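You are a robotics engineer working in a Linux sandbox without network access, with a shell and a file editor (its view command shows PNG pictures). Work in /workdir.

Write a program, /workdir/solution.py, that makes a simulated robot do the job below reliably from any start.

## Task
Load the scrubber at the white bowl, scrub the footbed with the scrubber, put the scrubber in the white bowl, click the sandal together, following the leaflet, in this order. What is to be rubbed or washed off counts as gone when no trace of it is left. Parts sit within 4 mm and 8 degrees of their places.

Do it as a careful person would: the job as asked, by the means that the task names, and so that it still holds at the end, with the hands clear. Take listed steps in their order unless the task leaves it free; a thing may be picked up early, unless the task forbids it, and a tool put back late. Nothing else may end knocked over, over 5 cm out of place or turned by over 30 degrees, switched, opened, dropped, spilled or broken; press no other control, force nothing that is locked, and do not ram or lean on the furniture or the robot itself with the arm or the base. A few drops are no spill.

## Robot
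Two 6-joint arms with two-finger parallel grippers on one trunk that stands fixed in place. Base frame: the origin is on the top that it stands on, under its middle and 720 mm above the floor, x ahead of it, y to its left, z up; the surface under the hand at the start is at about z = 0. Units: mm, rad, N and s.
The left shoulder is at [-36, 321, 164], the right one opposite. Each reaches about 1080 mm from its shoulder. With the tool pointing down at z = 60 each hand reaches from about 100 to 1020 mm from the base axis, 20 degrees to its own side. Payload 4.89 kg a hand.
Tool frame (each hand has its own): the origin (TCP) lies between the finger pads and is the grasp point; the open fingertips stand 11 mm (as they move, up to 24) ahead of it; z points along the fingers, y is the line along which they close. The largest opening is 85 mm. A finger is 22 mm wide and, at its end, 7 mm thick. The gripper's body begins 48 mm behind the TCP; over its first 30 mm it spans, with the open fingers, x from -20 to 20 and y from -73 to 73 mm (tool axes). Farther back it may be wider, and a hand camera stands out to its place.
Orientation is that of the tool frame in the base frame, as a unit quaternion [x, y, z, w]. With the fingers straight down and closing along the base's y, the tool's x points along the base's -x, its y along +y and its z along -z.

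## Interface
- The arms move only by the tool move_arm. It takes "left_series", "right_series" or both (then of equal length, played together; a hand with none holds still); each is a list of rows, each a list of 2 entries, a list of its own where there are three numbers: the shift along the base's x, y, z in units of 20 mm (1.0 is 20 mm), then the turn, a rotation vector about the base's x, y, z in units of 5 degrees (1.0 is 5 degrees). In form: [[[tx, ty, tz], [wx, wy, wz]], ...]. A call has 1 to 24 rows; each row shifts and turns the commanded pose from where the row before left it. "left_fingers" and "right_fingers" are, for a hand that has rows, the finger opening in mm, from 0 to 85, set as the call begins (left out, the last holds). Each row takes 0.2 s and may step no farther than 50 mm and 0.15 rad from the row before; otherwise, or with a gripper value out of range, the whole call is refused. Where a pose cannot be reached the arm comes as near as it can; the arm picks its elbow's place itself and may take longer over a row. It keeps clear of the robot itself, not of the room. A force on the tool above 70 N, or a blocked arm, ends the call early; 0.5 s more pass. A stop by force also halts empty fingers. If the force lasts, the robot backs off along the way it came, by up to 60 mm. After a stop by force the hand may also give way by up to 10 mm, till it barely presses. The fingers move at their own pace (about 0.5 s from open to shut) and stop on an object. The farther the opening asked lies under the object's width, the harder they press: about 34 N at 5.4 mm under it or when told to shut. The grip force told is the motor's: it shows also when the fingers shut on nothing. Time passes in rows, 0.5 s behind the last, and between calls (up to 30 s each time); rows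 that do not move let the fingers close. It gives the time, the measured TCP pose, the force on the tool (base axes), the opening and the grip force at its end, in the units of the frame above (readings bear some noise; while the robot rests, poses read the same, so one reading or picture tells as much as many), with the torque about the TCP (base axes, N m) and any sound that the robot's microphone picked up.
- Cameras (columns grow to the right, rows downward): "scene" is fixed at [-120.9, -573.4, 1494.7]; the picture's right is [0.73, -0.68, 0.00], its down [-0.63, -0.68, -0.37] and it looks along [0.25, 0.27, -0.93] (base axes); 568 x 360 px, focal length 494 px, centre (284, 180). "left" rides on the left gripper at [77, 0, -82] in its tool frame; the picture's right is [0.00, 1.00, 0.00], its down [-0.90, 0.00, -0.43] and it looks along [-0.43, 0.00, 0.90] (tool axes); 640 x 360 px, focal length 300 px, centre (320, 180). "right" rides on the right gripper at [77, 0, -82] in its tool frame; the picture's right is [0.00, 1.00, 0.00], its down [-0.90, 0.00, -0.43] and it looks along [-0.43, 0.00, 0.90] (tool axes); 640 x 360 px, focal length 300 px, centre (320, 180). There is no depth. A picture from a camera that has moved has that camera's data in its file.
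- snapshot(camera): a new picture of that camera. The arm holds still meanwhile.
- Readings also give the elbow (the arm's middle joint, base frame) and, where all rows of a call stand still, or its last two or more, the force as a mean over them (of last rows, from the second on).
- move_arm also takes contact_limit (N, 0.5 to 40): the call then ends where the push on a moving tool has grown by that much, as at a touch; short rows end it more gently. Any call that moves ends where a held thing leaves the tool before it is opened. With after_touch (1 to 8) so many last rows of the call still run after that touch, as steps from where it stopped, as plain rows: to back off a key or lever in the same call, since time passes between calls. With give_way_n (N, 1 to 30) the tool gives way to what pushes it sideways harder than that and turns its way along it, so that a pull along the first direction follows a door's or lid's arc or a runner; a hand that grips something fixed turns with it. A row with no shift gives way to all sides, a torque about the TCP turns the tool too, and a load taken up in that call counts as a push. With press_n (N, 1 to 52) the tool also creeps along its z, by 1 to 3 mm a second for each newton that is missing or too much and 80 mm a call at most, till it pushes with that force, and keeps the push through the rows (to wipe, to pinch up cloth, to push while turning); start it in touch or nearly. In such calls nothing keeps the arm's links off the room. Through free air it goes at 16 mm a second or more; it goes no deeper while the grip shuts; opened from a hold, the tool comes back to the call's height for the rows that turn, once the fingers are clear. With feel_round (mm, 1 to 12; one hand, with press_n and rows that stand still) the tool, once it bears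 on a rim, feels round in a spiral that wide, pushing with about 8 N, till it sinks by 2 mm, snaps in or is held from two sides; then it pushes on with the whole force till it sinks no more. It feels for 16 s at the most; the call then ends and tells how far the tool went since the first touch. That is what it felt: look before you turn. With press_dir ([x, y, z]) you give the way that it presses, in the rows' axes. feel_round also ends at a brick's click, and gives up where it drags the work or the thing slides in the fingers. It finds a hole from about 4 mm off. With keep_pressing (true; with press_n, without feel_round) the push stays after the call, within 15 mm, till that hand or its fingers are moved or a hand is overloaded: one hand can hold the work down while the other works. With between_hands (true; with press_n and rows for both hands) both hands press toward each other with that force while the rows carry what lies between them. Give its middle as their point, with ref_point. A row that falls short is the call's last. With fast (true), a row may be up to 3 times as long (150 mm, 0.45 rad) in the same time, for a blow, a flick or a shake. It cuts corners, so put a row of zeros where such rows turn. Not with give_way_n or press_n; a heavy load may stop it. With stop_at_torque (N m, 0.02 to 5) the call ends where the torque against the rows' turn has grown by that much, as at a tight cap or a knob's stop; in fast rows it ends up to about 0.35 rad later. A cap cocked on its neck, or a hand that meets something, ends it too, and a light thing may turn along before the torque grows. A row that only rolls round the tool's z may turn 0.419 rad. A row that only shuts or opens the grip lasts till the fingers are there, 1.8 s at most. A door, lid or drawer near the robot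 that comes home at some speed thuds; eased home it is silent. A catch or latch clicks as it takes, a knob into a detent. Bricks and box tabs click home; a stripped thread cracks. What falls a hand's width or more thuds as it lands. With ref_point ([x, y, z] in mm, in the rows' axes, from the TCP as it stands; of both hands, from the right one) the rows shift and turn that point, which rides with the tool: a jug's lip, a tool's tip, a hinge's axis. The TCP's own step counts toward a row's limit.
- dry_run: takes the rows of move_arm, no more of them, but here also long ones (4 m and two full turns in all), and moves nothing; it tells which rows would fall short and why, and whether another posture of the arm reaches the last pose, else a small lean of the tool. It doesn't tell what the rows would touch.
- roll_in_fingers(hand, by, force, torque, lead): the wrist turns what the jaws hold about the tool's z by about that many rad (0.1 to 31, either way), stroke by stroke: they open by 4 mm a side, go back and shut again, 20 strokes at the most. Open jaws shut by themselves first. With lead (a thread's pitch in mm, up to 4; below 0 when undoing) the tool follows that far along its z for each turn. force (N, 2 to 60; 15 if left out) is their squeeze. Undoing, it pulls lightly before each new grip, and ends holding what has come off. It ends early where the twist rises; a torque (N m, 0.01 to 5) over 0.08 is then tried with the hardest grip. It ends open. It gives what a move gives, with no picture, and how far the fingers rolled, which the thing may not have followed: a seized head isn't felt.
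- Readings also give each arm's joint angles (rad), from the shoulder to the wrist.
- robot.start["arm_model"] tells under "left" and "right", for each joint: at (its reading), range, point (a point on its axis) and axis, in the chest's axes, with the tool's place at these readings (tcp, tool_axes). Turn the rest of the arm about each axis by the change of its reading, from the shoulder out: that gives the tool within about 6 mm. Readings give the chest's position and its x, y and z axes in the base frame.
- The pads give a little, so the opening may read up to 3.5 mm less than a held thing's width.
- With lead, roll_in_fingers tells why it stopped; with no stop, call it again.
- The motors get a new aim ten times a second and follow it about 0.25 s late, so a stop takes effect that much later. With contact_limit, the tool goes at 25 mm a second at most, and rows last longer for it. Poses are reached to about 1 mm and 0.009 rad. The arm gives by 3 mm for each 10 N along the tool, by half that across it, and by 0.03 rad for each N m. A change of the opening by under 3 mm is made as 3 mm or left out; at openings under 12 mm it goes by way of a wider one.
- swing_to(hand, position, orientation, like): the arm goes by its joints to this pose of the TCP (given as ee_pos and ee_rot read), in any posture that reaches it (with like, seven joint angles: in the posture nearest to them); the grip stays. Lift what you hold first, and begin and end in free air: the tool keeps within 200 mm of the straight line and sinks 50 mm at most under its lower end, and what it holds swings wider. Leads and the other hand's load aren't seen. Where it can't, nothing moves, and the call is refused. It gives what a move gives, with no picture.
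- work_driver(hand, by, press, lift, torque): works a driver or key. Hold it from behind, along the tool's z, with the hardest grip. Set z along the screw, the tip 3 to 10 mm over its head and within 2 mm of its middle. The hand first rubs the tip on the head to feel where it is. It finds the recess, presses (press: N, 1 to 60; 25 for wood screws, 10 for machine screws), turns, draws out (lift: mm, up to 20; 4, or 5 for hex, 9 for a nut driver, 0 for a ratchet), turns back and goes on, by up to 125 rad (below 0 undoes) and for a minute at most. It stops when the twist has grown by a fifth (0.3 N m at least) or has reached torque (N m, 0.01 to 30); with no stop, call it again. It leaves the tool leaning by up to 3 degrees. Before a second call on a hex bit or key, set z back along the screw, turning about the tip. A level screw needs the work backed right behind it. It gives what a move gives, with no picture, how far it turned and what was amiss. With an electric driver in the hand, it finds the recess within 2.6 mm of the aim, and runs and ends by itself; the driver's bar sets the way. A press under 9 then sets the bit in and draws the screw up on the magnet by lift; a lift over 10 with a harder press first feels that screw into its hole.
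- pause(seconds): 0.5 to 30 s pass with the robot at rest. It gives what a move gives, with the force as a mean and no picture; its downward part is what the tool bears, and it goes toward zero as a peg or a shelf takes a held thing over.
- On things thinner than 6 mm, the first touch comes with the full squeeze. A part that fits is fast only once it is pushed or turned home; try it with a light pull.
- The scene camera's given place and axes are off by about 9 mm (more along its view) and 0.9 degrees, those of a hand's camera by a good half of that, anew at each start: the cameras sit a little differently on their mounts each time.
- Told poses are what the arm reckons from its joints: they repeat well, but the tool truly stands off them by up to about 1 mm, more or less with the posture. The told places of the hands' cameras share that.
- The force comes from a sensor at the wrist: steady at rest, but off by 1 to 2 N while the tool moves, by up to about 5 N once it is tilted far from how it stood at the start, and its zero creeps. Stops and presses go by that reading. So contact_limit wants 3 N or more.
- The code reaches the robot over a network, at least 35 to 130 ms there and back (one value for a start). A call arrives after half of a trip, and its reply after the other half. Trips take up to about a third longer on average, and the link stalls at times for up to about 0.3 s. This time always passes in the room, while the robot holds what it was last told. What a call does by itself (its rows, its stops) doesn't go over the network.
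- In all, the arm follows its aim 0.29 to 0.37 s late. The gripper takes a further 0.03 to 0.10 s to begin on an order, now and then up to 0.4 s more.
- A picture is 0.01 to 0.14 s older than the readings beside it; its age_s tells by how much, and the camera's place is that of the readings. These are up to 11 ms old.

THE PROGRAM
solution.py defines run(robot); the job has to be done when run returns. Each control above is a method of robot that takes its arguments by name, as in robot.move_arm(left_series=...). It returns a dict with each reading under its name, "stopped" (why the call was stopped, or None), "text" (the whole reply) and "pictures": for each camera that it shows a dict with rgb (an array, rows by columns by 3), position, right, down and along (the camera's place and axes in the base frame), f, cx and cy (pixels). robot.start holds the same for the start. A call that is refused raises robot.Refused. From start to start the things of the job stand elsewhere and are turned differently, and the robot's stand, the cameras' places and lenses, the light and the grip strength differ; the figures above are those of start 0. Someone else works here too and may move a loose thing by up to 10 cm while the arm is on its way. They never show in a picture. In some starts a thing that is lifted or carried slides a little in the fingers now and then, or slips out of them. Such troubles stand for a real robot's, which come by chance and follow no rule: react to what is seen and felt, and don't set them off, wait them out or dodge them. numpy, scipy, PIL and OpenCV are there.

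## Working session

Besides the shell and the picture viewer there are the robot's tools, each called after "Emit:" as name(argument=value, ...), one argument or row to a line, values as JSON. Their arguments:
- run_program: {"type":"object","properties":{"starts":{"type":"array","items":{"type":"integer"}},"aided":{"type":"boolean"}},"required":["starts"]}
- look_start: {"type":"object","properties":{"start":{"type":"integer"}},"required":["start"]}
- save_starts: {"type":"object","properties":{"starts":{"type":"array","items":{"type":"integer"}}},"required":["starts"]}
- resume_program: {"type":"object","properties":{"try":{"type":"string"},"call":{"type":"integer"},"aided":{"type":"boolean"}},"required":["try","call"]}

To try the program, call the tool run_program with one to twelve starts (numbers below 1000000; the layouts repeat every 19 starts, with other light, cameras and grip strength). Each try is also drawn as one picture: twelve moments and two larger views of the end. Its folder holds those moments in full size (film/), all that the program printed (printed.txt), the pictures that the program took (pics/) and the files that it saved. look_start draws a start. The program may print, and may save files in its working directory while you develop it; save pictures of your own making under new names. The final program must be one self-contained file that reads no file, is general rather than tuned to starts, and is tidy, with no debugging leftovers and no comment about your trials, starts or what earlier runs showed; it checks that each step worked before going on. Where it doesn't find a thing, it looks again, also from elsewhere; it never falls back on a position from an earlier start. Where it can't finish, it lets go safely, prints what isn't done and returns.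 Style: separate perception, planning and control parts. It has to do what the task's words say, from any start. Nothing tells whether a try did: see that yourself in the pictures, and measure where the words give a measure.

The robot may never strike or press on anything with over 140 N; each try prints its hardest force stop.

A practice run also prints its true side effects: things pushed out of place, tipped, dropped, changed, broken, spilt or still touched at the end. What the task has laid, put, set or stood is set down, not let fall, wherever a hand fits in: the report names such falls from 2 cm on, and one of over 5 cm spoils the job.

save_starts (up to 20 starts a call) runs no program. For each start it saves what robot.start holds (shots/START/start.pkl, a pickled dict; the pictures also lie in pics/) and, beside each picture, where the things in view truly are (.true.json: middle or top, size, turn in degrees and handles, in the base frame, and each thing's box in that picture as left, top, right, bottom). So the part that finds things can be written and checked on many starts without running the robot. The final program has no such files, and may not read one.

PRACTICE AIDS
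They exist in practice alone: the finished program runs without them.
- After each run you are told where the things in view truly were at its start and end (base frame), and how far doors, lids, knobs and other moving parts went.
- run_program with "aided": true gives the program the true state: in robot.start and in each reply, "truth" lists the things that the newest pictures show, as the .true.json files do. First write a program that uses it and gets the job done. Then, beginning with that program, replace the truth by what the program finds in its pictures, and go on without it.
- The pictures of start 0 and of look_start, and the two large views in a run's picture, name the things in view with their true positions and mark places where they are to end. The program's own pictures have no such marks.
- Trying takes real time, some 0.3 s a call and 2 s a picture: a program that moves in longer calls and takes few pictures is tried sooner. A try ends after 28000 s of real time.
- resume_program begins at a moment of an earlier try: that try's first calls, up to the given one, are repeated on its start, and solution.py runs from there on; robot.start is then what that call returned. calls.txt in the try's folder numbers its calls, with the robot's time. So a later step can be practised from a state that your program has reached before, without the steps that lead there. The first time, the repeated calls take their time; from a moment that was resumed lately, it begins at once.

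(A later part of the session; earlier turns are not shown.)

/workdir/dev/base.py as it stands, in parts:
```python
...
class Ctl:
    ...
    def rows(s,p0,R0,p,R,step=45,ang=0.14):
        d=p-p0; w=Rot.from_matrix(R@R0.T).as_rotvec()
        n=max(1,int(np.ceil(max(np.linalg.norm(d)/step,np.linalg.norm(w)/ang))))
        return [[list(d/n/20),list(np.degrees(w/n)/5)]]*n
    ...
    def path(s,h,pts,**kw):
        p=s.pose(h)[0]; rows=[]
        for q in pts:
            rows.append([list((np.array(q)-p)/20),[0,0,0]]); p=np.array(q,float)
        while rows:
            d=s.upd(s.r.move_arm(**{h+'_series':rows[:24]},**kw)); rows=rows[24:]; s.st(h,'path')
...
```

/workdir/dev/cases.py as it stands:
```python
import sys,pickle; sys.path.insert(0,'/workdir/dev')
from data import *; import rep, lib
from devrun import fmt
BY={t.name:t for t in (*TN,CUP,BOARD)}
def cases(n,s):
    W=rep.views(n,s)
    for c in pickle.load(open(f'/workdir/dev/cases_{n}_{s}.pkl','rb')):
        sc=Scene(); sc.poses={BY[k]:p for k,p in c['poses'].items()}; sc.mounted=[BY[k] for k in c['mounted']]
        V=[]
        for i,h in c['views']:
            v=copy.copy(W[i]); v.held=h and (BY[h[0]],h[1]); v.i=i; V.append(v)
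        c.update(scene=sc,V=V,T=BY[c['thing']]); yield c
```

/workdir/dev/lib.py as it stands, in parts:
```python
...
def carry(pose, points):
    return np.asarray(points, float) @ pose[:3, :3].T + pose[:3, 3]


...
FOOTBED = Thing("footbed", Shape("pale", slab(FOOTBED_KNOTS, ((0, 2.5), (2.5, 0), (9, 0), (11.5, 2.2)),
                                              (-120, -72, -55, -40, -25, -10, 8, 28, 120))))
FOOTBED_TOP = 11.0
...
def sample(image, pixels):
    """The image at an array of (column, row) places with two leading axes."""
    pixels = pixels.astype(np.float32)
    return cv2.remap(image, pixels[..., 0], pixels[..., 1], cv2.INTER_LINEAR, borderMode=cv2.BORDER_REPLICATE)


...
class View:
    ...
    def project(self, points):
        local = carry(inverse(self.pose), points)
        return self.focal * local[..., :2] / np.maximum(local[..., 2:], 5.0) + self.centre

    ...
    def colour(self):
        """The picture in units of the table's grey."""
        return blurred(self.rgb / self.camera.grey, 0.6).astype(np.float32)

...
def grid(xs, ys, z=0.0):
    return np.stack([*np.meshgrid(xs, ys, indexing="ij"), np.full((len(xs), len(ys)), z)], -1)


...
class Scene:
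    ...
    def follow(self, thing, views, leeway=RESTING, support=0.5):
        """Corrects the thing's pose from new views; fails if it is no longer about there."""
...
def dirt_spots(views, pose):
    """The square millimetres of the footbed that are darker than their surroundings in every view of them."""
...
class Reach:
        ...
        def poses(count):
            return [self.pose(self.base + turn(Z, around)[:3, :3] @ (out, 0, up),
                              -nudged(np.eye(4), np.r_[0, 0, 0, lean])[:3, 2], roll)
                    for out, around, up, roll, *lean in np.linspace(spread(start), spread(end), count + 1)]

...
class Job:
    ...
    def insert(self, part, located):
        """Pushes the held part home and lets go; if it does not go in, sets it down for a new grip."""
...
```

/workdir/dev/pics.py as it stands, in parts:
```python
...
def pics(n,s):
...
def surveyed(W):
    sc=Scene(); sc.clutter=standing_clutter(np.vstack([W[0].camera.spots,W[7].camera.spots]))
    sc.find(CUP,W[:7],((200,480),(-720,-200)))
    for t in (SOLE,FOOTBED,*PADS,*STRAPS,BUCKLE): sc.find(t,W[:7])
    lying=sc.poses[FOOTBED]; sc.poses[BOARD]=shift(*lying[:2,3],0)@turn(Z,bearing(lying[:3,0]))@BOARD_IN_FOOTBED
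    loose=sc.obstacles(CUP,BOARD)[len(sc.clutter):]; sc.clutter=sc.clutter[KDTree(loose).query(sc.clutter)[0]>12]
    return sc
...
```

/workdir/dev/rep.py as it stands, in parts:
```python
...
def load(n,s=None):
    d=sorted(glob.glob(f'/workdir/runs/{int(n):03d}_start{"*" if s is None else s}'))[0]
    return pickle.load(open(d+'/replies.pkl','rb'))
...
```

Emit:
run_program(
  starts=[210,211,212,213,214,215,216,217,218,219,220,221],
)

```text
start 210: the program ran to its end; ended at 582 s after 389 calls; force stops 0; side effects: none; picture: runs/028_start210/film.png
truly, at the start (base frame, mm): scrubber middle [245.0, 77.0, 43.0], turned -86.0 degrees; white bowl middle [325.0, 222.0, 30.0], turned -36.0 degrees; footbed middle [255.0, -406.0, 22.0], turned -86.0 degrees; black sandal sole middle [239.0, -96.0, 15.0], turned 89.0 degrees; blue heel pad middle [434.0, -541.0, 13.0], turned 108.0 degrees; orange arch pad middle [344.0, -513.0, 14.0], turned -19.0 degrees; green ball pad middle [433.0, -423.0, 14.0], turned -36.0 degrees; wide strap middle [415.0, -290.0, 29.0], turned -49.0 degrees; narrow strap middle [375.0, -352.0, 33.0], turned -86.0 degrees; silver buckle middle [342.0, -419.0, 13.0], turned -86.0 degrees; white wipe middle [475.0, -141.0, 30.0], its own corners [[470.0, -63.0, 26.0], [408.0, -205.0, 2.0], [522.0, -229.0, 0.0], [494.0, -69.0, 24.0]], 58% lying open; yellow hand brush middle [520.0, 12.0, 12.0], turned -73.0 degrees; yellow tape roll middle [480.0, -98.0, 15.0], turned -50.0 degrees; steel pump dish middle [630.0, 192.0, 95.0], slid to -0.0 (shut 0.0, open 6.0); steel dish for used swabs middle [300.0, -750.0, 9.0], turned -2.0 degrees; horsehair polish brush middle [300.0, -930.0, 19.0], turned -78.0 degrees
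truly, at the end (base frame, mm): scrubber middle [324.0, 222.0, 48.0], turned -33.0 degrees; white bowl middle [325.0, 222.0, 30.0], turned -36.0 degrees; footbed middle [240.0, -97.0, 28.0], turned 89.0 degrees; bowl top [325.0, 222.0, 5.0], turned -36.0 degrees; black sandal sole middle [239.0, -97.0, 15.0], turned 89.0 degrees; wide strap middle [239.0, -102.0, 56.0], turned -91.0 degrees; narrow strap middle [240.0, -42.0, 47.0], turned -91.0 degrees; silver buckle middle [239.0, -102.0, 90.0], turned -91.0 degrees
truly, parts that move: steel pump dish slides from 0 (shut) to 6 (open) mm: -0 at the start, -0 to -0 on the way, -0 at the end
Done: look round
Done: load the scrubber and scrub the footbed
Done: put the scrubber in the white bowl
Done: put the green pad in
Done: put the orange pad in
Done: put the blue pad in
Done: put the footbed in
Done: put the narrow strap in
Done: put the wide strap in
Done: put the buckle in
Done: look the sandal over
The job is done.

start 211: the program ran to its end; ended at 599 s after 431 calls; force stops 0; side effects: none; picture: runs/028_start211/film.png
truly, at the start (base frame, mm): scrubber middle [255.0, 155.0, 43.0], turned -87.0 degrees; white bowl middle [351.0, 258.0, 30.0], turned -89.0 degrees; footbed middle [249.0, -358.0, 22.0], turned -91.0 degrees; bowl top [351.0, 258.0, 5.0], turned -89.0 degrees; black sandal sole middle [269.0, -110.0, 15.0], turned -4.0 degrees; blue heel pad middle [419.0, -454.0, 14.0], turned -162.0 degrees; orange arch pad middle [417.0, -509.0, 12.0], turned -3.0 degrees; green ball pad middle [401.0, -394.0, 14.0], turned -91.0 degrees; wide strap middle [399.0, -256.0, 29.0], turned -62.0 degrees; narrow strap middle [372.0, -314.0, 33.0], turned -91.0 degrees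; silver buckle middle [334.0, -378.0, 13.0], turned -91.0 degrees; white wipe middle [475.0, -91.0, 30.0], its own corners [[470.0, -13.0, 26.0], [408.0, -155.0, 2.0], [522.0, -179.0, 0.0], [494.0, -19.0, 24.0]], 58% lying open; stain remover spray trigger middle [620.0, -841.0, 180.0], turned to -0.0 degrees (shut 0.0, open 20.0); horsehair polish brush middle [300.0, -880.0, 19.0], turned -78.0 degrees; yellow tape roll middle [480.0, -48.0, 15.0], turned -50.0 degrees; nail brush middle [450.0, -750.0, 17.0], turned -20.0 degrees
truly, at the end (base frame, mm): scrubber middle [350.0, 257.0, 48.0], turned -73.0 degrees; white bowl middle [351.0, 258.0, 30.0], turned -89.0 degrees; footbed middle [268.0, -108.0, 28.0], turned -4.0 degrees; bowl top [351.0, 258.0, 5.0], turned -89.0 degrees; black sandal sole middle [269.0, -108.0, 15.0], turned -4.0 degrees; wide strap middle [264.0, -107.0, 56.0], turned -4.0 degrees; narrow strap middle [324.0, -111.0, 47.0], turned -4.0 degrees; silver buckle middle [264.0, -107.0, 90.0], turned -4.0 degrees; steel pump dish middle [630.0, 242.0, 95.0], slid to -0.0 (shut 0.0, open 6.0)
truly, parts that move: stain remover spray trigger turns from 0 (shut) to 20 (open) degrees: -0 at the start, -0 to -0 on the way, -0 at the end; steel pump dish slides from 0 (shut) to 6 (open) mm: -0 at the start, -0 to -0 on the way, -0 at the end
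Done: look round
Done: load the scrubber and scrub the footbed
Done: put the scrubber in the white bowl
Done: put the green pad in
Done: put the orange pad in
Done: put the blue pad in
Done: put the footbed in
Done: put the narrow strap in
Done: put the wide strap in
Done: put the buckle in
Done: look the sandal over
The job is done.

start 212: the program ran to its end; ended at 555 s after 417 calls; force stops 0; side effects: none; picture: runs/028_start212/film.png
truly, at the start (base frame, mm): scrubber middle [237.0, 171.0, 43.0], turned -71.0 degrees; white bowl middle [309.0, 303.0, 30.0], turned -98.0 degrees; footbed middle [267.0, -356.0, 22.0], turned -90.0 degrees; black sandal sole middle [221.0, -54.0, 15.0], turned -41.0 degrees; blue heel pad middle [422.0, -465.0, 14.0], turned -90.0 degrees; orange arch pad middle [359.0, -503.0, 13.0], turned -6.0 degrees; green ball pad middle [420.0, -390.0, 14.0], turned -90.0 degrees; wide strap middle [390.0, -235.0, 42.0], turned -90.0 degrees; narrow strap middle [390.0, -310.0, 33.0], turned -90.0 degrees; silver buckle middle [355.0, -422.0, 13.0], turned -49.0 degrees; green screw cap middle [620.0, -610.0, 165.0], turned -90.0 degrees; blue screw cap middle [630.0, -720.0, 145.0], turned -90.0 degrees; stain remover spray trigger middle [620.0, -841.0, 180.0], turned to -0.0 degrees (shut 0.0, open 20.0); shoe soap bottle middle [620.0, -610.0, 85.0], turned -90.0 degrees; alcohol refill bottle middle [630.0, -720.0, 75.0], turned -90.0 degrees; sponge middle [450.0, -610.0, 16.0]
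truly, at the end (base frame, mm): scrubber middle [308.0, 302.0, 48.0], turned -32.0 degrees; white bowl middle [309.0, 303.0, 30.0], turned -98.0 degrees; footbed middle [221.0, -52.0, 28.0], turned -41.0 degrees; bowl top [309.0, 303.0, 5.0], turned -98.0 degrees; black sandal sole middle [221.0, -52.0, 15.0], turned -41.0 degrees; wide strap middle [218.0, -49.0, 56.0], turned -41.0 degrees; narrow strap middle [263.0, -89.0, 47.0], turned -41.0 degrees; silver buckle middle [218.0, -49.0, 90.0], turned -41.0 degrees; steel pump dish middle [630.0, 242.0, 95.0], slid to -0.0 (shut 0.0, open 6.0)
truly, parts that move: stain remover spray trigger turns from 0 (shut) to 20 (open) degrees: -0 at the start, -0 to -0 on the way, -0 at the end; steel pump dish slides from 0 (shut) to 6 (open) mm: -0 at the start, -0 to -0 on the way, -0 at the end
Done: look round
Done: load the scrubber and scrub the footbed
Done: put the scrubber in the white bowl
Done: put the green pad in
Done: put the orange pad in
Done: put the blue pad in
Done: put the footbed in
Done: put the narrow strap in
The wide strap is not where it was.
Done: put the wide strap in
Done: put the buckle in
Done: look the sandal over
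The job is done.

start 213: the program ran to its end; ended at 762 s after 518 calls; force stops 0; side effects: none; picture: runs/028_start213/film.png
truly, at the start (base frame, mm): scrubber middle [239.0, 168.0, 43.0], turned -79.0 degrees; white bowl middle [357.0, 308.0, 30.0], turned 16.0 degrees; footbed middle [231.0, -344.0, 22.0], turned -98.0 degrees; bowl top [357.0, 308.0, 5.0], turned 16.0 degrees; black sandal sole middle [222.0, -37.0, 15.0], turned 79.0 degrees; blue heel pad middle [369.0, -475.0, 14.0], turned -98.0 degrees; orange arch pad middle [300.0, -480.0, 14.0], turned 32.0 degrees; green ball pad middle [378.0, -400.0, 14.0], turned -98.0 degrees; wide strap middle [370.0, -243.0, 42.0], turned -98.0 degrees; narrow strap middle [360.0, -317.0, 33.0], turned -98.0 degrees; silver buckle middle [319.0, -403.0, 13.0], turned 74.0 degrees; white wipe middle [475.0, -91.0, 30.0], its own corners [[470.0, -13.0, 26.0], [408.0, -155.0, 2.0], [522.0, -179.0, 0.0], [494.0, -19.0, 24.0]], 58% lying open; yellow tape roll middle [480.0, -48.0, 15.0], turned -50.0 degrees; yellow hand brush middle [520.0, 62.0, 12.0], turned -73.0 degrees; black left sandal middle [642.0, -18.0, 40.0], turned 45.0 degrees; pale blue toothbrush middle [415.0, 91.0, 7.0], turned 95.0 degrees
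truly, at the end (base frame, mm): scrubber middle [356.0, 305.0, 48.0], turned -44.0 degrees; white bowl middle [357.0, 307.0, 30.0], turned 16.0 degrees; footbed middle [223.0, -38.0, 28.0], turned 78.0 degrees; bowl top [357.0, 307.0, 5.0], turned 16.0 degrees; black sandal sole middle [223.0, -37.0, 15.0], turned 79.0 degrees; wide strap middle [222.0, -42.0, 56.0], turned -101.0 degrees; narrow strap middle [234.0, 17.0, 47.0], turned -101.0 degrees; silver buckle middle [222.0, -42.0, 90.0], turned 79.0 degrees; steel pump dish middle [630.0, 242.0, 95.0], slid to -0.0 (shut 0.0, open 6.0)
truly, parts that move: steel pump dish slides from 0 (shut) to 6 (open) mm: -0 at the start, -0 to -0 on the way, -0 at the end
Done: look round
Done: load the scrubber and scrub the footbed
Done: put the scrubber in the white bowl
Done: put the green pad in
Done: put the orange pad in
Done: put the blue pad in
Done: put the footbed in
Done: put the narrow strap in
Done: put the wide strap in
Done: put the buckle in
Done: look the sandal over
The job is done.

start 214: the program ran to its end; ended at 744 s after 514 calls; force stops 0; side effects: none; picture: runs/028_start214/film.png
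truly, at the start (base frame, mm): scrubber middle [252.0, 115.0, 43.0], turned -60.0 degrees; white bowl middle [351.0, 268.0, 30.0], turned 108.0 degrees; footbed middle [245.0, -362.0, 22.0], turned -87.0 degrees; bowl top [351.0, 268.0, 5.0], turned 108.0 degrees; black sandal sole middle [248.0, -42.0, 15.0], turned -18.0 degrees; blue heel pad middle [443.0, -469.0, 13.0], turned 151.0 degrees; orange arch pad middle [343.0, -485.0, 14.0], turned -33.0 degrees; green ball pad middle [464.0, -377.0, 6.0], turned 162.0 degrees; wide strap middle [362.0, -236.0, 42.0], turned -87.0 degrees; narrow strap middle [366.0, -311.0, 33.0], turned -87.0 degrees; silver buckle middle [331.0, -377.0, 13.0], turned -87.0 degrees; white wipe middle [475.0, -91.0, 30.0], its own corners [[470.0, -13.0, 26.0], [408.0, -155.0, 2.0], [522.0, -179.0, 0.0], [494.0, -19.0, 24.0]], 58% lying open; yellow tape roll middle [480.0, -48.0, 15.0], turned -50.0 degrees; stain remover spray trigger middle [620.0, -841.0, 180.0], turned to -0.0 degrees (shut 0.0, open 20.0); yellow hand brush middle [520.0, 62.0, 12.0], turned -73.0 degrees; horsehair polish brush middle [300.0, -880.0, 19.0], turned -78.0 degrees
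truly, at the end (base frame, mm): scrubber middle [351.0, 268.0, 48.0], turned -15.0 degrees; white bowl middle [351.0, 268.0, 30.0], turned 108.0 degrees; footbed middle [247.0, -40.0, 28.0], turned -18.0 degrees; bowl top [351.0, 268.0, 5.0], turned 108.0 degrees; black sandal sole middle [248.0, -40.0, 15.0], turned -18.0 degrees; wide strap middle [243.0, -39.0, 56.0], turned -18.0 degrees; narrow strap middle [301.0, -57.0, 47.0], turned -18.0 degrees; silver buckle middle [243.0, -39.0, 90.0], turned -18.0 degrees; steel pump dish middle [630.0, 242.0, 95.0], slid to -0.0 (shut 0.0, open 6.0)
truly, parts that move: stain remover spray trigger turns from 0 (shut) to 20 (open) degrees: -0 at the start, -0 to -0 on the way, -0 at the end; steel pump dish slides from 0 (shut) to 6 (open) mm: -0 at the start, -0 to -0 on the way, -0 at the end
Done: look round
Done: load the scrubber and scrub the footbed
Done: put the scrubber in the white bowl
Done: put the green pad in
Done: put the orange pad in
Done: put the blue pad in
Done: put the footbed in
Done: put the narrow strap in
Done: put the wide strap in
The buckle is not where it was.
Setback: the buckle did not go home
The buckle is not where it was.
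Done: put the buckle in
Done: look the sandal over
The job is done.

start 215: the program ran to its end; ended at 600 s after 437 calls; force stops 0; side effects: none; picture: runs/028_start215/film.png
truly, at the start (base frame, mm): scrubber middle [237.0, 141.0, 43.0], turned -92.0 degrees; white bowl middle [286.0, 261.0, 30.0], turned 48.0 degrees; footbed middle [267.0, -356.0, 22.0], turned -90.0 degrees; black sandal sole middle [295.0, -45.0, 15.0], turned -90.0 degrees; blue heel pad middle [464.0, -467.0, 11.0], turned 90.0 degrees; orange arch pad middle [367.0, -473.0, 14.0], turned -147.0 degrees; green ball pad middle [452.0, -396.0, 14.0], turned 161.0 degrees; wide strap middle [436.0, -229.0, 28.0], turned -71.0 degrees; narrow strap middle [390.0, -310.0, 33.0], turned -90.0 degrees; silver buckle middle [348.0, -405.0, 13.0], turned -138.0 degrees; white wipe middle [475.0, -91.0, 30.0], its own corners [[470.0, -13.0, 26.0], [408.0, -155.0, 2.0], [522.0, -179.0, 0.0], [494.0, -19.0, 24.0]], 58% lying open; yellow tape roll middle [480.0, -48.0, 15.0], turned -50.0 degrees; black left sandal middle [642.0, -18.0, 40.0], turned 45.0 degrees; yellow hand brush middle [520.0, 62.0, 12.0], turned -73.0 degrees; stain remover spray trigger middle [620.0, -841.0, 180.0], turned to -0.0 degrees (shut 0.0, open 20.0); horsehair polish brush middle [300.0, -880.0, 19.0], turned -78.0 degrees
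truly, at the end (base frame, mm): scrubber middle [286.0, 260.0, 48.0], turned -39.0 degrees; white bowl middle [286.0, 261.0, 30.0], turned 48.0 degrees; footbed middle [296.0, -44.0, 28.0], turned -89.0 degrees; bowl top [286.0, 261.0, 5.0], turned 48.0 degrees; black sandal sole middle [296.0, -44.0, 15.0], turned -90.0 degrees; wide strap middle [296.0, -39.0, 56.0], turned -90.0 degrees; narrow strap middle [296.0, -99.0, 47.0], turned -90.0 degrees; silver buckle middle [296.0, -39.0, 90.0], turned -90.0 degrees; steel pump dish middle [630.0, 242.0, 95.0], slid to -0.0 (shut 0.0, open 6.0)
truly, parts that move: stain remover spray trigger turns from 0 (shut) to 20 (open) degrees: -0 at the start, -0 to -0 on the way, -0 at the end; steel pump dish slides from 0 (shut) to 6 (open) mm: -0 at the start, -0 to -0 on the way, -0 at the end
Done: look round
Done: load the scrubber and scrub the footbed
Done: put the scrubber in the white bowl
Done: put the green pad in
Done: put the orange pad in
Done: put the blue pad in
Done: put the footbed in
The narrow strap is not where it was.
Done: put the narrow strap in
Done: put the wide strap in
The buckle is not where it was.
Done: put the buckle in
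Done: look the sandal over
The job is done.

start 216: the program ran to its end; ended at 783 s after 581 calls; force stops 0; side effects: none; picture: runs/028_start216/film.png
truly, at the start (base frame, mm): scrubber middle [246.0, 158.0, 43.0], turned -67.0 degrees; white bowl middle [345.0, 284.0, 30.0], turned 106.0 degrees; footbed middle [228.0, -369.0, 22.0], turned -89.0 degrees; black sandal sole middle [307.0, -61.0, 15.0], turned -86.0 degrees; blue heel pad middle [386.0, -475.0, 14.0], turned -89.0 degrees; orange arch pad middle [319.0, -461.0, 14.0], turned -89.0 degrees; green ball pad middle [382.0, -400.0, 14.0], turned -89.0 degrees; wide strap middle [350.0, -270.0, 29.0], turned 78.0 degrees; narrow strap middle [351.0, -321.0, 33.0], turned -89.0 degrees; silver buckle middle [314.0, -387.0, 13.0], turned -89.0 degrees; white wipe middle [475.0, -91.0, 30.0], its own corners [[470.0, -13.0, 26.0], [408.0, -155.0, 2.0], [522.0, -179.0, 0.0], [494.0, -19.0, 24.0]], 58% lying open; black left sandal middle [642.0, -18.0, 40.0], turned 45.0 degrees; yellow hand brush middle [520.0, 62.0, 12.0], turned -73.0 degrees; yellow tape roll middle [480.0, -48.0, 15.0], turned -50.0 degrees; steel pump dish middle [630.0, 242.0, 95.0], slid to -0.0 (shut 0.0, open 6.0); steel pump collar middle [630.0, 242.0, 48.0], turned -81.0 degrees
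truly, at the end (base frame, mm): scrubber middle [345.0, 282.0, 48.0], turned -31.0 degrees; white bowl middle [346.0, 284.0, 30.0], turned 106.0 degrees; footbed middle [228.0, -370.0, 22.0], turned -90.0 degrees; bowl top [346.0, 284.0, 5.0], turned 106.0 degrees; black sandal sole middle [307.0, -60.0, 15.0], turned -86.0 degrees; blue heel pad middle [302.0, 16.0, 16.0], turned -57.0 degrees; orange arch pad middle [306.0, -46.0, 16.0], turned 94.0 degrees; green ball pad middle [311.0, -114.0, 16.0], turned -86.0 degrees; wide strap middle [350.0, -270.0, 29.0], turned 85.0 degrees; narrow strap middle [321.0, -325.0, 33.0], turned -88.0 degrees; silver buckle middle [314.0, -387.0, 13.0], turned -89.0 degrees
truly, parts that move: steel pump dish slides from 0 (shut) to 6 (open) mm: -0 at the start, -0 to -0 on the way, -0 at the end
Done: look round
Done: load the scrubber and scrub the footbed
Done: put the scrubber in the white bowl
Done: put the green pad in
Done: put the orange pad in
Done: put the blue pad in
Setback: the fingers did not close on the footbed
Setback: there is no way to take the footbed
Setback: there is no way to take the footbed
Setback: there is no way to take the footbed
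Setback: there is no way to take the footbed
Setback: there is no way to take the footbed
Setback: there is no way to take the footbed
Setback: there is no way to take the footbed
Giving up: Unfinished('a step keeps failing')
Not done: get the last marks off the footbed; put the footbed in; put the narrow strap in; put the wide strap in; put the buckle in; look the sandal over

start 217: the program ran to its end; ended at 582 s after 414 calls; force stops 0; side effects: none; picture: runs/028_start217/film.png
truly, at the start (base frame, mm): scrubber middle [242.0, 155.0, 43.0], turned -89.0 degrees; white bowl middle [355.0, 314.0, 30.0], turned -91.0 degrees; footbed middle [279.0, -344.0, 22.0], turned -89.0 degrees; black sandal sole middle [261.0, -103.0, 15.0], turned 0.0 degrees; blue heel pad middle [465.0, -456.0, 14.0], turned -88.0 degrees; orange arch pad middle [370.0, -437.0, 14.0], turned -89.0 degrees; green ball pad middle [451.0, -367.0, 14.0], turned -172.0 degrees; wide strap middle [400.0, -221.0, 42.0], turned -89.0 degrees; narrow strap middle [401.0, -296.0, 33.0], turned -89.0 degrees; silver buckle middle [365.0, -362.0, 13.0], turned -89.0 degrees; green screw cap middle [620.0, -610.0, 165.0], turned -90.0 degrees; blue screw cap middle [630.0, -720.0, 145.0], turned -90.0 degrees; shoe soap bottle middle [620.0, -610.0, 85.0], turned -90.0 degrees; stain remover spray trigger middle [620.0, -841.0, 180.0], turned to -0.0 degrees (shut 0.0, open 20.0); sandal leaflet middle [590.0, -390.0, 120.0], turned -90.0 degrees; alcohol refill bottle middle [630.0, -720.0, 75.0], turned -90.0 degrees
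truly, at the end (base frame, mm): scrubber middle [353.0, 311.0, 48.0], turned -54.0 degrees; white bowl middle [355.0, 314.0, 30.0], turned -91.0 degrees; footbed middle [260.0, -102.0, 28.0], turned 0.0 degrees; bowl top [355.0, 314.0, 5.0], turned -91.0 degrees; black sandal sole middle [261.0, -102.0, 15.0], turned -1.0 degrees; wide strap middle [256.0, -102.0, 56.0], turned -1.0 degrees; narrow strap middle [316.0, -103.0, 47.0], turned 0.0 degrees; silver buckle middle [256.0, -102.0, 90.0], turned 0.0 degrees; steel pump dish middle [630.0, 242.0, 95.0], slid to -0.0 (shut 0.0, open 6.0)
truly, parts that move: stain remover spray trigger turns from 0 (shut) to 20 (open) degrees: -0 at the start, -0 to -0 on the way, -0 at the end; steel pump dish slides from 0 (shut) to 6 (open) mm: -0 at the start, -0 to -0 on the way, -0 at the end
Done: look round
Done: load the scrubber and scrub the footbed
Done: put the scrubber in the white bowl
Done: put the green pad in
Done: put the orange pad in
Done: put the blue pad in
Done: put the footbed in
Done: put the narrow strap in
Done: put the wide strap in
Done: put the buckle in
Done: look the sandal over
The job is done.

start 218: the program ran to its end; ended at 538 s after 375 calls; force stops 0; side effects: none; picture: runs/028_start218/film.png
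truly, at the start (base frame, mm): white bowl middle [252.0, 289.0, 30.0], turned -171.0 degrees; footbed middle [267.0, -356.0, 22.0], turned -90.0 degrees; bowl top [252.0, 289.0, 5.0], turned -171.0 degrees; black sandal sole middle [216.0, -106.0, 15.0], turned 9.0 degrees; blue heel pad middle [433.0, -511.0, 11.0], turned 47.0 degrees; orange arch pad middle [355.0, -479.0, 14.0], turned 170.0 degrees; green ball pad middle [420.0, -390.0, 14.0], turned -90.0 degrees; wide strap middle [390.0, -235.0, 42.0], turned -90.0 degrees; narrow strap middle [390.0, -310.0, 33.0], turned -90.0 degrees; silver buckle middle [353.0, -420.0, 13.0], turned -16.0 degrees; horsehair polish brush middle [300.0, -880.0, 19.0], turned -78.0 degrees; white wipe middle [475.0, -91.0, 30.0], its own corners [[470.0, -13.0, 26.0], [408.0, -155.0, 2.0], [522.0, -179.0, 0.0], [494.0, -19.0, 24.0]], 58% lying open; steel dish for used swabs middle [300.0, -700.0, 9.0], turned -2.0 degrees; yellow tape roll middle [480.0, -48.0, 15.0], turned -50.0 degrees; cream brush cup middle [310.0, -570.0, 48.0], turned -90.0 degrees; yellow hand brush middle [520.0, 62.0, 12.0], turned -73.0 degrees
truly, at the end (base frame, mm): scrubber middle [252.0, 288.0, 48.0], turned -35.0 degrees; white bowl middle [252.0, 289.0, 30.0], turned -171.0 degrees; footbed middle [216.0, -104.0, 28.0], turned 9.0 degrees; bowl top [252.0, 289.0, 5.0], turned -171.0 degrees; black sandal sole middle [216.0, -105.0, 15.0], turned 9.0 degrees; wide strap middle [212.0, -105.0, 56.0], turned 8.0 degrees; narrow strap middle [271.0, -96.0, 47.0], turned 8.0 degrees; silver buckle middle [212.0, -105.0, 90.0], turned 8.0 degrees; steel pump dish middle [630.0, 242.0, 95.0], slid to -0.0 (shut 0.0, open 6.0)
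truly, parts that move: steel pump dish slides from 0 (shut) to 6 (open) mm: -0 at the start, -0 to -0 on the way, -0 at the end
Done: look round
Done: load the scrubber and scrub the footbed
Done: put the scrubber in the white bowl
Done: put the green pad in
Done: put the orange pad in
Done: put the blue pad in
Done: put the footbed in
Done: put the narrow strap in
Done: put the wide strap in
Done: put the buckle in
Done: look the sandal over
The job is done.

start 219: the program ran to its end; ended at 619 s after 410 calls; force stops 0; side effects: none; picture: runs/028_start219/film.png
truly, at the start (base frame, mm): scrubber middle [234.0, 105.0, 43.0], turned -87.0 degrees; white bowl middle [285.0, 231.0, 30.0], turned -79.0 degrees; footbed middle [245.0, -398.0, 22.0], turned -93.0 degrees; black sandal sole middle [316.0, -92.0, 15.0], turned 93.0 degrees; blue heel pad middle [404.0, -555.0, 13.0], turned -55.0 degrees; orange arch pad middle [328.0, -496.0, 14.0], turned -93.0 degrees; green ball pad middle [396.0, -440.0, 14.0], turned -93.0 degrees; wide strap middle [415.0, -290.0, 29.0], turned 59.0 degrees; narrow strap middle [370.0, -358.0, 33.0], turned -93.0 degrees; silver buckle middle [329.0, -421.0, 13.0], turned -93.0 degrees; white wipe middle [475.0, -141.0, 30.0], its own corners [[470.0, -63.0, 26.0], [408.0, -205.0, 2.0], [522.0, -229.0, 0.0], [494.0, -69.0, 24.0]], 58% lying open; yellow tape roll middle [480.0, -98.0, 15.0], turned -50.0 degrees; yellow hand brush middle [520.0, 12.0, 12.0], turned -73.0 degrees; pale blue toothbrush middle [415.0, 41.0, 7.0], turned 95.0 degrees; black left sandal middle [642.0, -68.0, 40.0], turned 45.0 degrees; steel pump dish middle [630.0, 192.0, 95.0], slid to -0.0 (shut 0.0, open 6.0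)
truly, at the end (base frame, mm): scrubber middle [285.0, 230.0, 48.0], turned -39.0 degrees; white bowl middle [285.0, 231.0, 30.0], turned -79.0 degrees; footbed middle [316.0, -93.0, 28.0], turned 93.0 degrees; bowl top [285.0, 231.0, 5.0], turned -79.0 degrees; black sandal sole middle [316.0, -93.0, 15.0], turned 93.0 degrees; wide strap middle [316.0, -97.0, 56.0], turned -87.0 degrees; narrow strap middle [313.0, -37.0, 47.0], turned -87.0 degrees; silver buckle middle [316.0, -97.0, 90.0], turned -87.0 degrees
truly, parts that move: steel pump dish slides from 0 (shut) to 6 (open) mm: -0 at the start, -0 to -0 on the way, -0 at the end
Done: look round
Done: load the scrubber and scrub the footbed
Done: put the scrubber in the white bowl
Done: put the green pad in
Done: put the orange pad in
Done: put the blue pad in
Done: put the footbed in
Done: put the narrow strap in
Done: put the wide strap in
Done: put the buckle in
Done: look the sandal over
The job is done.

start 220: the program ran to its end; ended at 630 s after 449 calls; force stops 0; side effects: none; picture: runs/028_start220/film.png
truly, at the start (base frame, mm): scrubber middle [241.0, 89.0, 43.0], turned -76.0 degrees; white bowl middle [256.0, 211.0, 30.0], turned 163.0 degrees; footbed middle [267.0, -406.0, 22.0], turned -90.0 degrees; bowl top [256.0, 211.0, 5.0], turned 163.0 degrees; black sandal sole middle [221.0, -83.0, 15.0], turned -44.0 degrees; blue heel pad middle [386.0, -563.0, 10.0], turned 108.0 degrees; orange arch pad middle [361.0, -489.0, 14.0], turned -80.0 degrees; green ball pad middle [458.0, -435.0, 13.0], turned 178.0 degrees; wide strap middle [400.0, -262.0, 29.0], turned 86.0 degrees; narrow strap middle [390.0, -360.0, 33.0], turned -90.0 degrees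; silver buckle middle [352.0, -425.0, 13.0], turned -90.0 degrees; white wipe middle [475.0, -141.0, 30.0], its own corners [[470.0, -63.0, 26.0], [408.0, -205.0, 2.0], [522.0, -229.0, 0.0], [494.0, -69.0, 24.0]], 58% lying open; yellow tape roll middle [480.0, -98.0, 15.0], turned -50.0 degrees; pale blue toothbrush middle [415.0, 41.0, 7.0], turned 95.0 degrees; yellow hand brush middle [520.0, 12.0, 12.0], turned -73.0 degrees; steel pump dish middle [630.0, 192.0, 95.0], slid to -0.0 (shut 0.0, open 6.0)
truly, at the end (base frame, mm): scrubber middle [255.0, 210.0, 48.0], turned -17.0 degrees; white bowl middle [256.0, 211.0, 30.0], turned 163.0 degrees; footbed middle [222.0, -80.0, 28.0], turned -43.0 degrees; bowl top [256.0, 211.0, 5.0], turned 163.0 degrees; black sandal sole middle [222.0, -81.0, 15.0], turned -43.0 degrees; wide strap middle [219.0, -78.0, 56.0], turned -43.0 degrees; narrow strap middle [263.0, -119.0, 47.0], turned -43.0 degrees; silver buckle middle [219.0, -78.0, 90.0], turned -43.0 degrees
truly, parts that move: steel pump dish slides from 0 (shut) to 6 (open) mm: -0 at the start, -0 to -0 on the way, -0 at the end
Done: look round
Done: load the scrubber and scrub the footbed
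Done: put the scrubber in the white bowl
Done: put the green pad in
Done: put the orange pad in
Done: put the blue pad in
Done: put the footbed in
Done: put the narrow strap in
Done: put the wide strap in
Done: put the buckle in
Done: look the sandal over
The job is done.

start 221: the program ran to its end; ended at 534 s after 374 calls; force stops 0; side effects: none; picture: runs/028_start221/film.png
truly, at the start (base frame, mm): scrubber middle [245.0, 77.0, 43.0], turned -83.0 degrees; white bowl middle [288.0, 230.0, 30.0], turned -149.0 degrees; footbed middle [281.0, -382.0, 22.0], turned -93.0 degrees; bowl top [288.0, 230.0, 5.0], turned -149.0 degrees; black sandal sole middle [236.0, -85.0, 15.0], turned 157.0 degrees; blue heel pad middle [378.0, -565.0, 6.0], turned 180.0 degrees; orange arch pad middle [438.0, -395.0, 14.0], turned 146.0 degrees; green ball pad middle [436.0, -470.0, 14.0], turned 22.0 degrees; wide strap middle [409.0, -267.0, 42.0], turned -93.0 degrees; narrow strap middle [406.0, -342.0, 33.0], turned -93.0 degrees; silver buckle middle [365.0, -405.0, 13.0], turned -93.0 degrees; steel dish for used swabs middle [300.0, -750.0, 9.0], turned -2.0 degrees; cream brush cup middle [310.0, -620.0, 48.0], turned -90.0 degrees; nail brush middle [450.0, -800.0, 17.0], turned -20.0 degrees; white wipe middle [475.0, -141.0, 30.0], its own corners [[470.0, -63.0, 26.0], [408.0, -205.0, 2.0], [522.0, -229.0, 0.0], [494.0, -69.0, 24.0]], 58% lying open; horsehair polish brush middle [300.0, -930.0, 19.0], turned -78.0 degrees
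truly, at the end (base frame, mm): scrubber middle [287.0, 229.0, 48.0], turned -13.0 degrees; white bowl middle [288.0, 230.0, 30.0], turned -149.0 degrees; footbed middle [237.0, -85.0, 28.0], turned 157.0 degrees; bowl top [288.0, 230.0, 5.0], turned -149.0 degrees; black sandal sole middle [237.0, -85.0, 15.0], turned 156.0 degrees; wide strap middle [241.0, -87.0, 56.0], turned -23.0 degrees; narrow strap middle [186.0, -63.0, 47.0], turned -24.0 degrees; silver buckle middle [241.0, -87.0, 90.0], turned -23.0 degrees
truly, parts that move: steel pump dish slides from 0 (shut) to 6 (open) mm: -0 at the start, -0 to -0 on the way, -0 at the end
Done: look round
Done: load the scrubber and scrub the footbed
Done: put the scrubber in the white bowl
Done: put the green pad in
Done: put the orange pad in
Done: put the blue pad in
Done: put the footbed in
Done: put the narrow strap in
Done: put the wide strap in
Done: put the buckle in
Done: look the sandal over
The job is done.
```

```bash
cd /workdir; ls runs/028_start216/pics | grep png | tr '\n' ' '; cat > /tmp/t.py <<'E'
import sys; sys.path.insert(0,'/workdir/dev')
from pics import *
W=pics(28,216)
pickle.dump(W,open('/tmp/W216.pkl','wb'))
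sc=surveyed(W)
for t,p in sc.poses.items(): print(t.name,fmt(p))
print([(i,v.hand[0],v.call) for i,v in enumerate(W)])
ims=[W[i].rgb[...,::-1] for i in (0,1,2,4)]
cv2.imwrite('/workdir/v/a.png',np.vstack([np.hstack(ims[:2]),np.hstack(ims[2:])]))
E
python3 /tmp/t.py
```

```text
000_left.png 000_right.png 000_scene.png 005_right.png 009_right.png 012_right.png 016_right.png 019_right.png 023_right.png 027_right.png 033_left.png 037_left.png 040_left.png 044_left.png 047_left.png 051_left.png 054_left.png 064_left.png 072_left.png 079_left.png 089_left.png 102_left.png 113_left.png 121_left.png 134_left.png 144_right.png 150_right.png 161_left.png 169_left.png 181_left.png 192_right.png 198_right.png 208_left.png 216_left.png 228_left.png 237_right.png 244_right.png 254_left.png 262_left.png 273_left.png 284_right.png 290_right.png 300_left.png 303_left.png 312_left.png 319_right.png 323_right.png 326_right.png 332_right.png 336_right.png 345_right.png 350_right.png 358_right.png 361_right.png 371_right.png 374_right.png 377_right.png 383_right.png 387_right.png 397_right.png 402_right.png 405_right.png 408_right.png 415_right.png 419_right.png 428_right.png 435_left.png 439_left.png 442_left.png 450_left.png 454_left.png 458_left.png 463_left.png 477_right.png 482_right.png 486_right.png 491_right.png 498_right.png 503_right.png 508_right.png 513_right.png 524_right.png 529_right.png 533_right.png 538_right.png 545_right.png 551_right.png 555_right.png 560_right.png 571_right.png 576_right.png 580_right.png 585_right.png 592_right.png 598_right.png 602_right.png 607_right.png 614_right.png 619_right.png 623_right.png 628_right.png cup (309.8 -570.3 3.8 | -0.0 0.0 -15.3)
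sole (306.9 -59.9 0.1 | -0.0 -0.0 -85.9)
footbed (228.5 -368.7 16.6 | 0.6 0.1 -88.8)
green pad (382.3 -399.4 8.6 | -0.4 -0.6 91.3)
orange pad (318.7 -460.9 8.9 | 0.2 0.1 91.2)
blue pad (386.0 -474.6 8.8 | -1.3 -0.7 2.2)
narrow strap (350.5 -319.9 7.8 | 0.5 -0.5 91.3)
wide strap (353.2 -236.3 29.8 | -174.7 89.9 90.0)
buckle (314.0 -386.2 8.3 | 0.2 1.1 91.4)
board (296.5 -366.3 0.0 | 0.0 0.0 -88.8)
[(0, 'r', 5), (1, 'r', 9), (2, 'r', 12), (3, 'r', 16), (4, 'r', 19), (5, 'r', 23), (6, 'r', 27), (7, 'l', 33), (8, 'l', 37), (9, 'l', 40), (10, 'l', 44), (11, 'l', 47), (12, 'l', 51), (13, 'l', 54), (14, 'l', 64), (15, 'l', 72), (16, 'l', 79), (17, 'l', 89), (18, 'l', 102), (19, 'l', 113), (20, 'l', 121), (21, 'l', 134), (22, 'r', 144), (23, 'r', 150), (24, 'l', 161), (25, 'l', 169), (26, 'l', 181), (27, 'r', 192), (28, 'r', 198), (29, 'l', 208), (30, 'l', 216), (31, 'l', 228), (32, 'r', 237), (33, 'r', 244), (34, 'l', 254), (35, 'l', 262), (36, 'l', 273), (37, 'r', 284), (38, 'r', 290), (39, 'l', 300), (40, 'l', 303), (41, 'l', 312), (42, 'r', 319), (43, 'r', 323), (44, 'r', 326), (45, 'r', 332), (46, 'r', 336), (47, 'r', 345), (48, 'r', 350), (49, 'r', 358), (50, 'r', 361), (51, 'r', 371), (52, 'r', 374), (53, 'r', 377), (54, 'r', 383), (55, 'r', 387), (56, 'r', 397), (57, 'r', 402), (58, 'r', 405), (59, 'r', 408), (60, 'r', 415), (61, 'r', 419), (62, 'r', 428), (63, 'l', 435), (64, 'l', 439), (65, 'l', 442), (66, 'l', 450), (67, 'l', 454), (68, 'l', 458), (69, 'l', 463), (70, 'r', 477), (71, 'r', 482), (72, 'r', 486), (73, 'r', 491), (74, 'r', 498), (75, 'r', 503), (76, 'r', 508), (77, 'r', 513), (78, 'r', 524), (79, 'r', 529), (80, 'r', 533), (81, 'r', 538), (82, 'r', 545), (83, 'r', 551), (84, 'r', 555), (85, 'r', 560), (86, 'r', 571), (87, 'r', 576), (88, 'r', 580), (89, 'r',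 585), (90, 'r', 592), (91, 'r', 598), (92, 'r', 602), (93, 'r', 607), (94, 'r', 614), (95, 'r', 619), (96, 'r', 623), (97, 'r', 628)]
```

View /workdir/v/a.png

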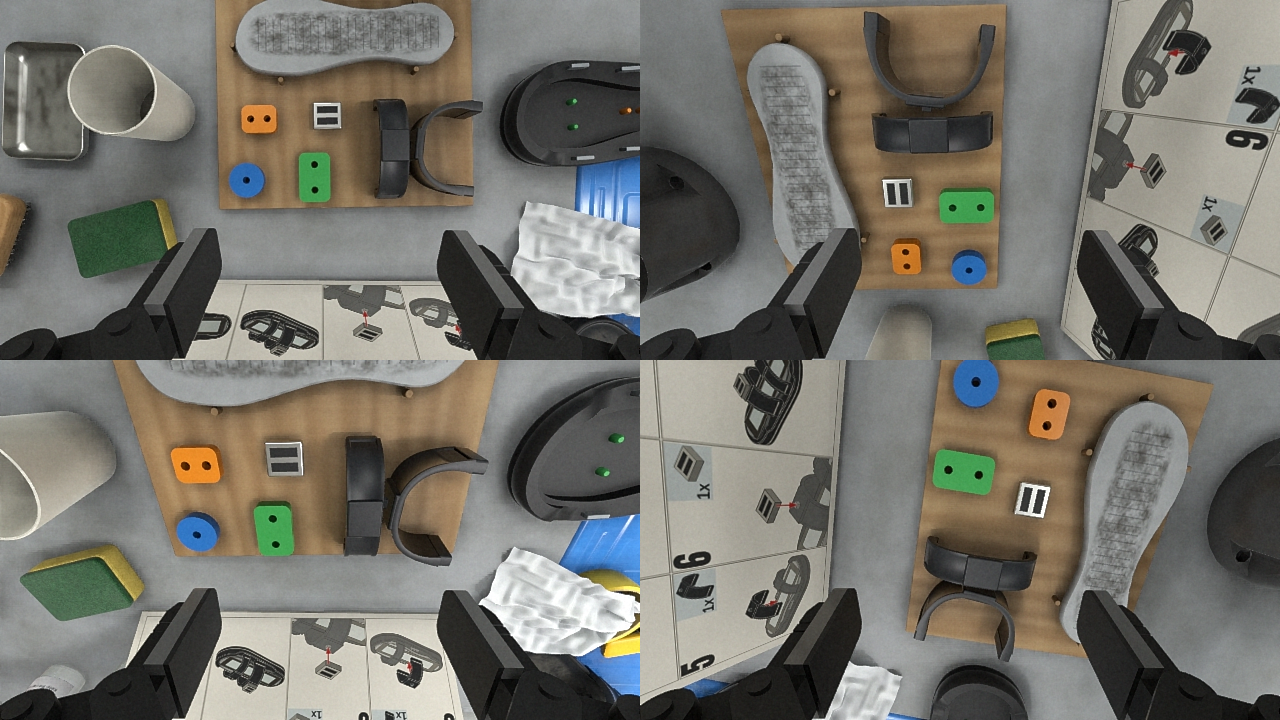

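```bash
cd /workdir; cat > /tmp/t.py <<'E'
import sys; sys.path.insert(0,'/workdir/dev')
from pics import *
W=pickle.load(open('/tmp/W216.pkl','rb'))
ims=[W[i].rgb[...,::-1] for i in (22,23,37,38,65,66)]
cv2.imwrite('/workdir/v/a.png',np.vstack([np.hstack(ims[:2]),np.hstack(ims[2:4]),np.hstack(ims[4:])]))
E
python3 /tmp/t.py; sed -n 436,470p runs/028_start216/calls.txt | cut -c1-220
```

```text
436 656.4 s move_arm
437 656.5 s snapshot
438 656.6 s dry_run
439 659.5 s move_arm
440 660.5 s move_arm
441 660.5 s snapshot
442 660.7 s dry_run
443 660.8 s dry_run
444 662.9 s move_arm
445 663.8 s move_arm
446 663.9 s snapshot
447 667.4 s dry_run
448 667.5 s dry_run
449 667.6 s dry_run
450 667.7 s dry_run
451 671.0 s move_arm
452 671.9 s move_arm
453 672.0 s snapshot
454 672.1 s dry_run
455 672.2 s dry_run
456 674.1 s move_arm
457 675.1 s move_arm
458 675.2 s snapshot
459 675.4 s dry_run
460 678.3 s move_arm
461 679.3 s move_arm
462 679.4 s snapshot
463 679.5 s dry_run
464 679.6 s dry_run
465 681.7 s move_arm
466 682.6 s move_arm
467 682.7 s snapshot
468 684.9 s dry_run
469 685.0 s dry_run
470 686.6 s dry_run
```

View /workdir/v/a.png

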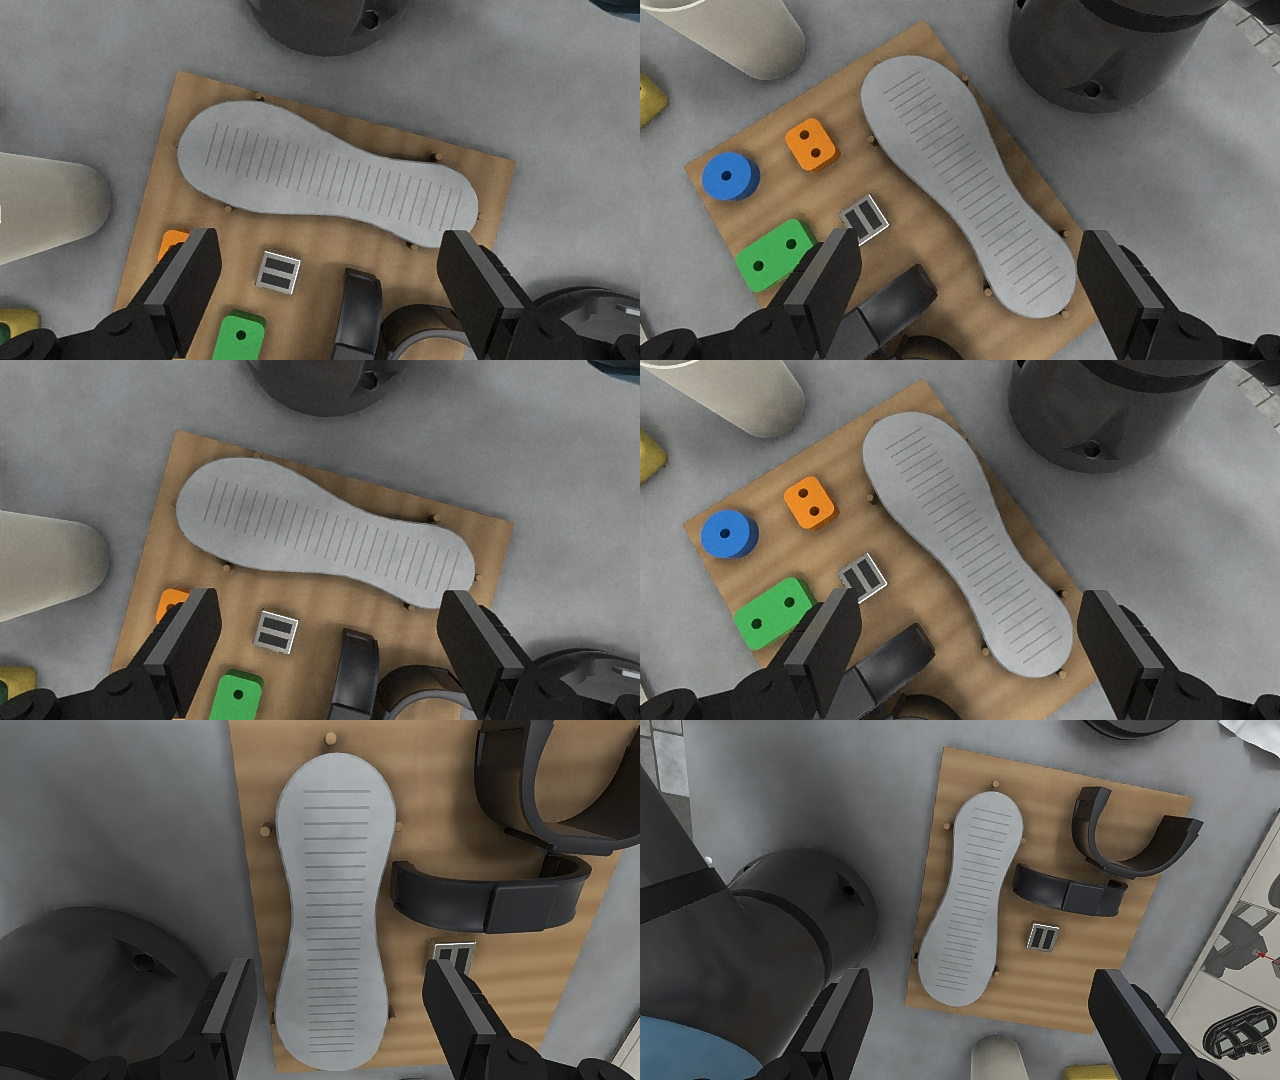

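```bash
cd /workdir; cat dev/dirtview.py | head -40; cat > /tmp/t.py <<'E'
import sys; sys.path.insert(0,'/workdir/dev')
from pics import *
W=pickle.load(open('/tmp/W216.pkl','rb'))
sc=surveyed(W); rows=[]
for a in (22,27,32,37):
    V=W[a:a+2]; print(sc.follow(FOOTBED,V),fmt(sc.poses[FOOTBED]))
    spots,seen=dirt_spots(V,sc.poses[FOOTBED]); print(len(spots),seen,spots[:,:2].tolist()[:30])
    cells = grid(np.arange(-120.0, 121,.5), np.arange(-45.0, 46,.5), FOOTBED_TOP); row=[]
    for v in V:
        im=sample(v.colour.mean(axis=2),v.project(carry(sc.poses[FOOTBED],cells))).T
        m=np.median(im[60:120,60:400]); im=cv2.cvtColor(np.clip(128+(im/m-1)*600,0,255).astype(np.uint8),cv2.COLOR_GRAY2BGR)
        for x,y,_ in spots: im[int((y+45)*2),int((x+120)*2)]=(0,0,255)
        row.append(im)
    rows.append(np.hstack(row))
cv2.imwrite('/workdir/v/a.png',cv2.resize(np.vstack(rows),None,fx=1.4,fy=1.4))
E
python3 /tmp/t.py
```

```text
import sys,re; sys.path.insert(0,'/workdir/dev')
from data import *; import rep
def rect(v,pose,s=2.5,lo=.75,hi=1.12):
    cells=grid(np.arange(-122,122,1/s),np.arange(-47,47,1/s),FOOTBED_TOP)
    im=sample(v.rgb.astype(np.float32),v.project(carry(pose,cells))).transpose(1,0,2)
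    m=np.median(im[int(30*s):int(64*s),int(30*s):-int(30*s)].reshape(-1,3),0)
    return (np.clip((im/m-lo)/(hi-lo),0,1)*255).astype(np.uint8)[...,::-1].copy()
def poses(n,s):
    out=[];last=None
    for l in open(f'/workdir/runs/{n:03d}_start{s}/log.txt'):
        m=re.match(r'\s*(\d+)/(\d+)\s+(follow|find) footbed True \[sup \S+ n\d+ \((\S+) (\S+) (\S+) \| (\S+) (\S+) (\S+)\)',l)
        if m:
            f=[float(x) for x in m.groups()[3:]]; last=pose_of(Rotation.from_euler('xyz',f[3:],degrees=True).as_matrix(),f[:3])
        m=re.match(r'\s*(\d+)/(\d+)\s+dirt',l)
        if m: out.append((int(m[2]),last))
    return out
if __name__=='__main__':
    rows=[]
    for a in sys.argv[1:]:
        n,s=map(int,a.split(':')); W=rep.views(n,s)
        for k,p in poses(n,s):
            spots,seen=dirt_spots(W[k-1:k+1],p)
            ims=[rect(W[j],p) for j in (k-1,k)]
            for x,y,_ in spots: cv2.circle(ims[1],(int((x+122)*2.5),int((y+47)*2.5)),0,(0,0,255),-1)
            cv2.putText(ims[0],f'{s}/{k} {len(spots)}',(2,14),0,.5,(0,255,255),1)
            rows.append(np.hstack(ims))
    cv2.imwrite('/workdir/v/dirt.png',np.vstack(rows))
True (229.3 -369.5 16.0 | 1.3 -0.2 -89.3)
4 1.0 [[66.0, -1.0], [67.0, -1.0], [68.0, -2.0], [68.0, -1.0]]
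True (227.9 -369.8 15.7 | 2.0 -0.3 -90.3)
13 1.0 [[61.0, -3.0], [61.0, -2.0], [61.0, -1.0], [62.0, -3.0], [62.0, -2.0], [62.0, -1.0], [63.0, -3.0], [63.0, -2.0], [63.0, -1.0], [64.0, -3.0], [64.0, -2.0], [64.0, -1.0], [65.0, -2.0]]
True (228.3 -368.9 15.7 | 2.4 -0.5 -90.1)
7 1.0 [[64.0, -3.0], [65.0, -2.0], [66.0, -2.0], [66.0, -1.0], [67.0, -2.0], [67.0, -1.0], [68.0, -2.0]]
True (228.1 -369.9 16.0 | 2.6 -0.4 -90.2)
2 1.0 [[62.0, -2.0], [63.0, -2.0]]
```

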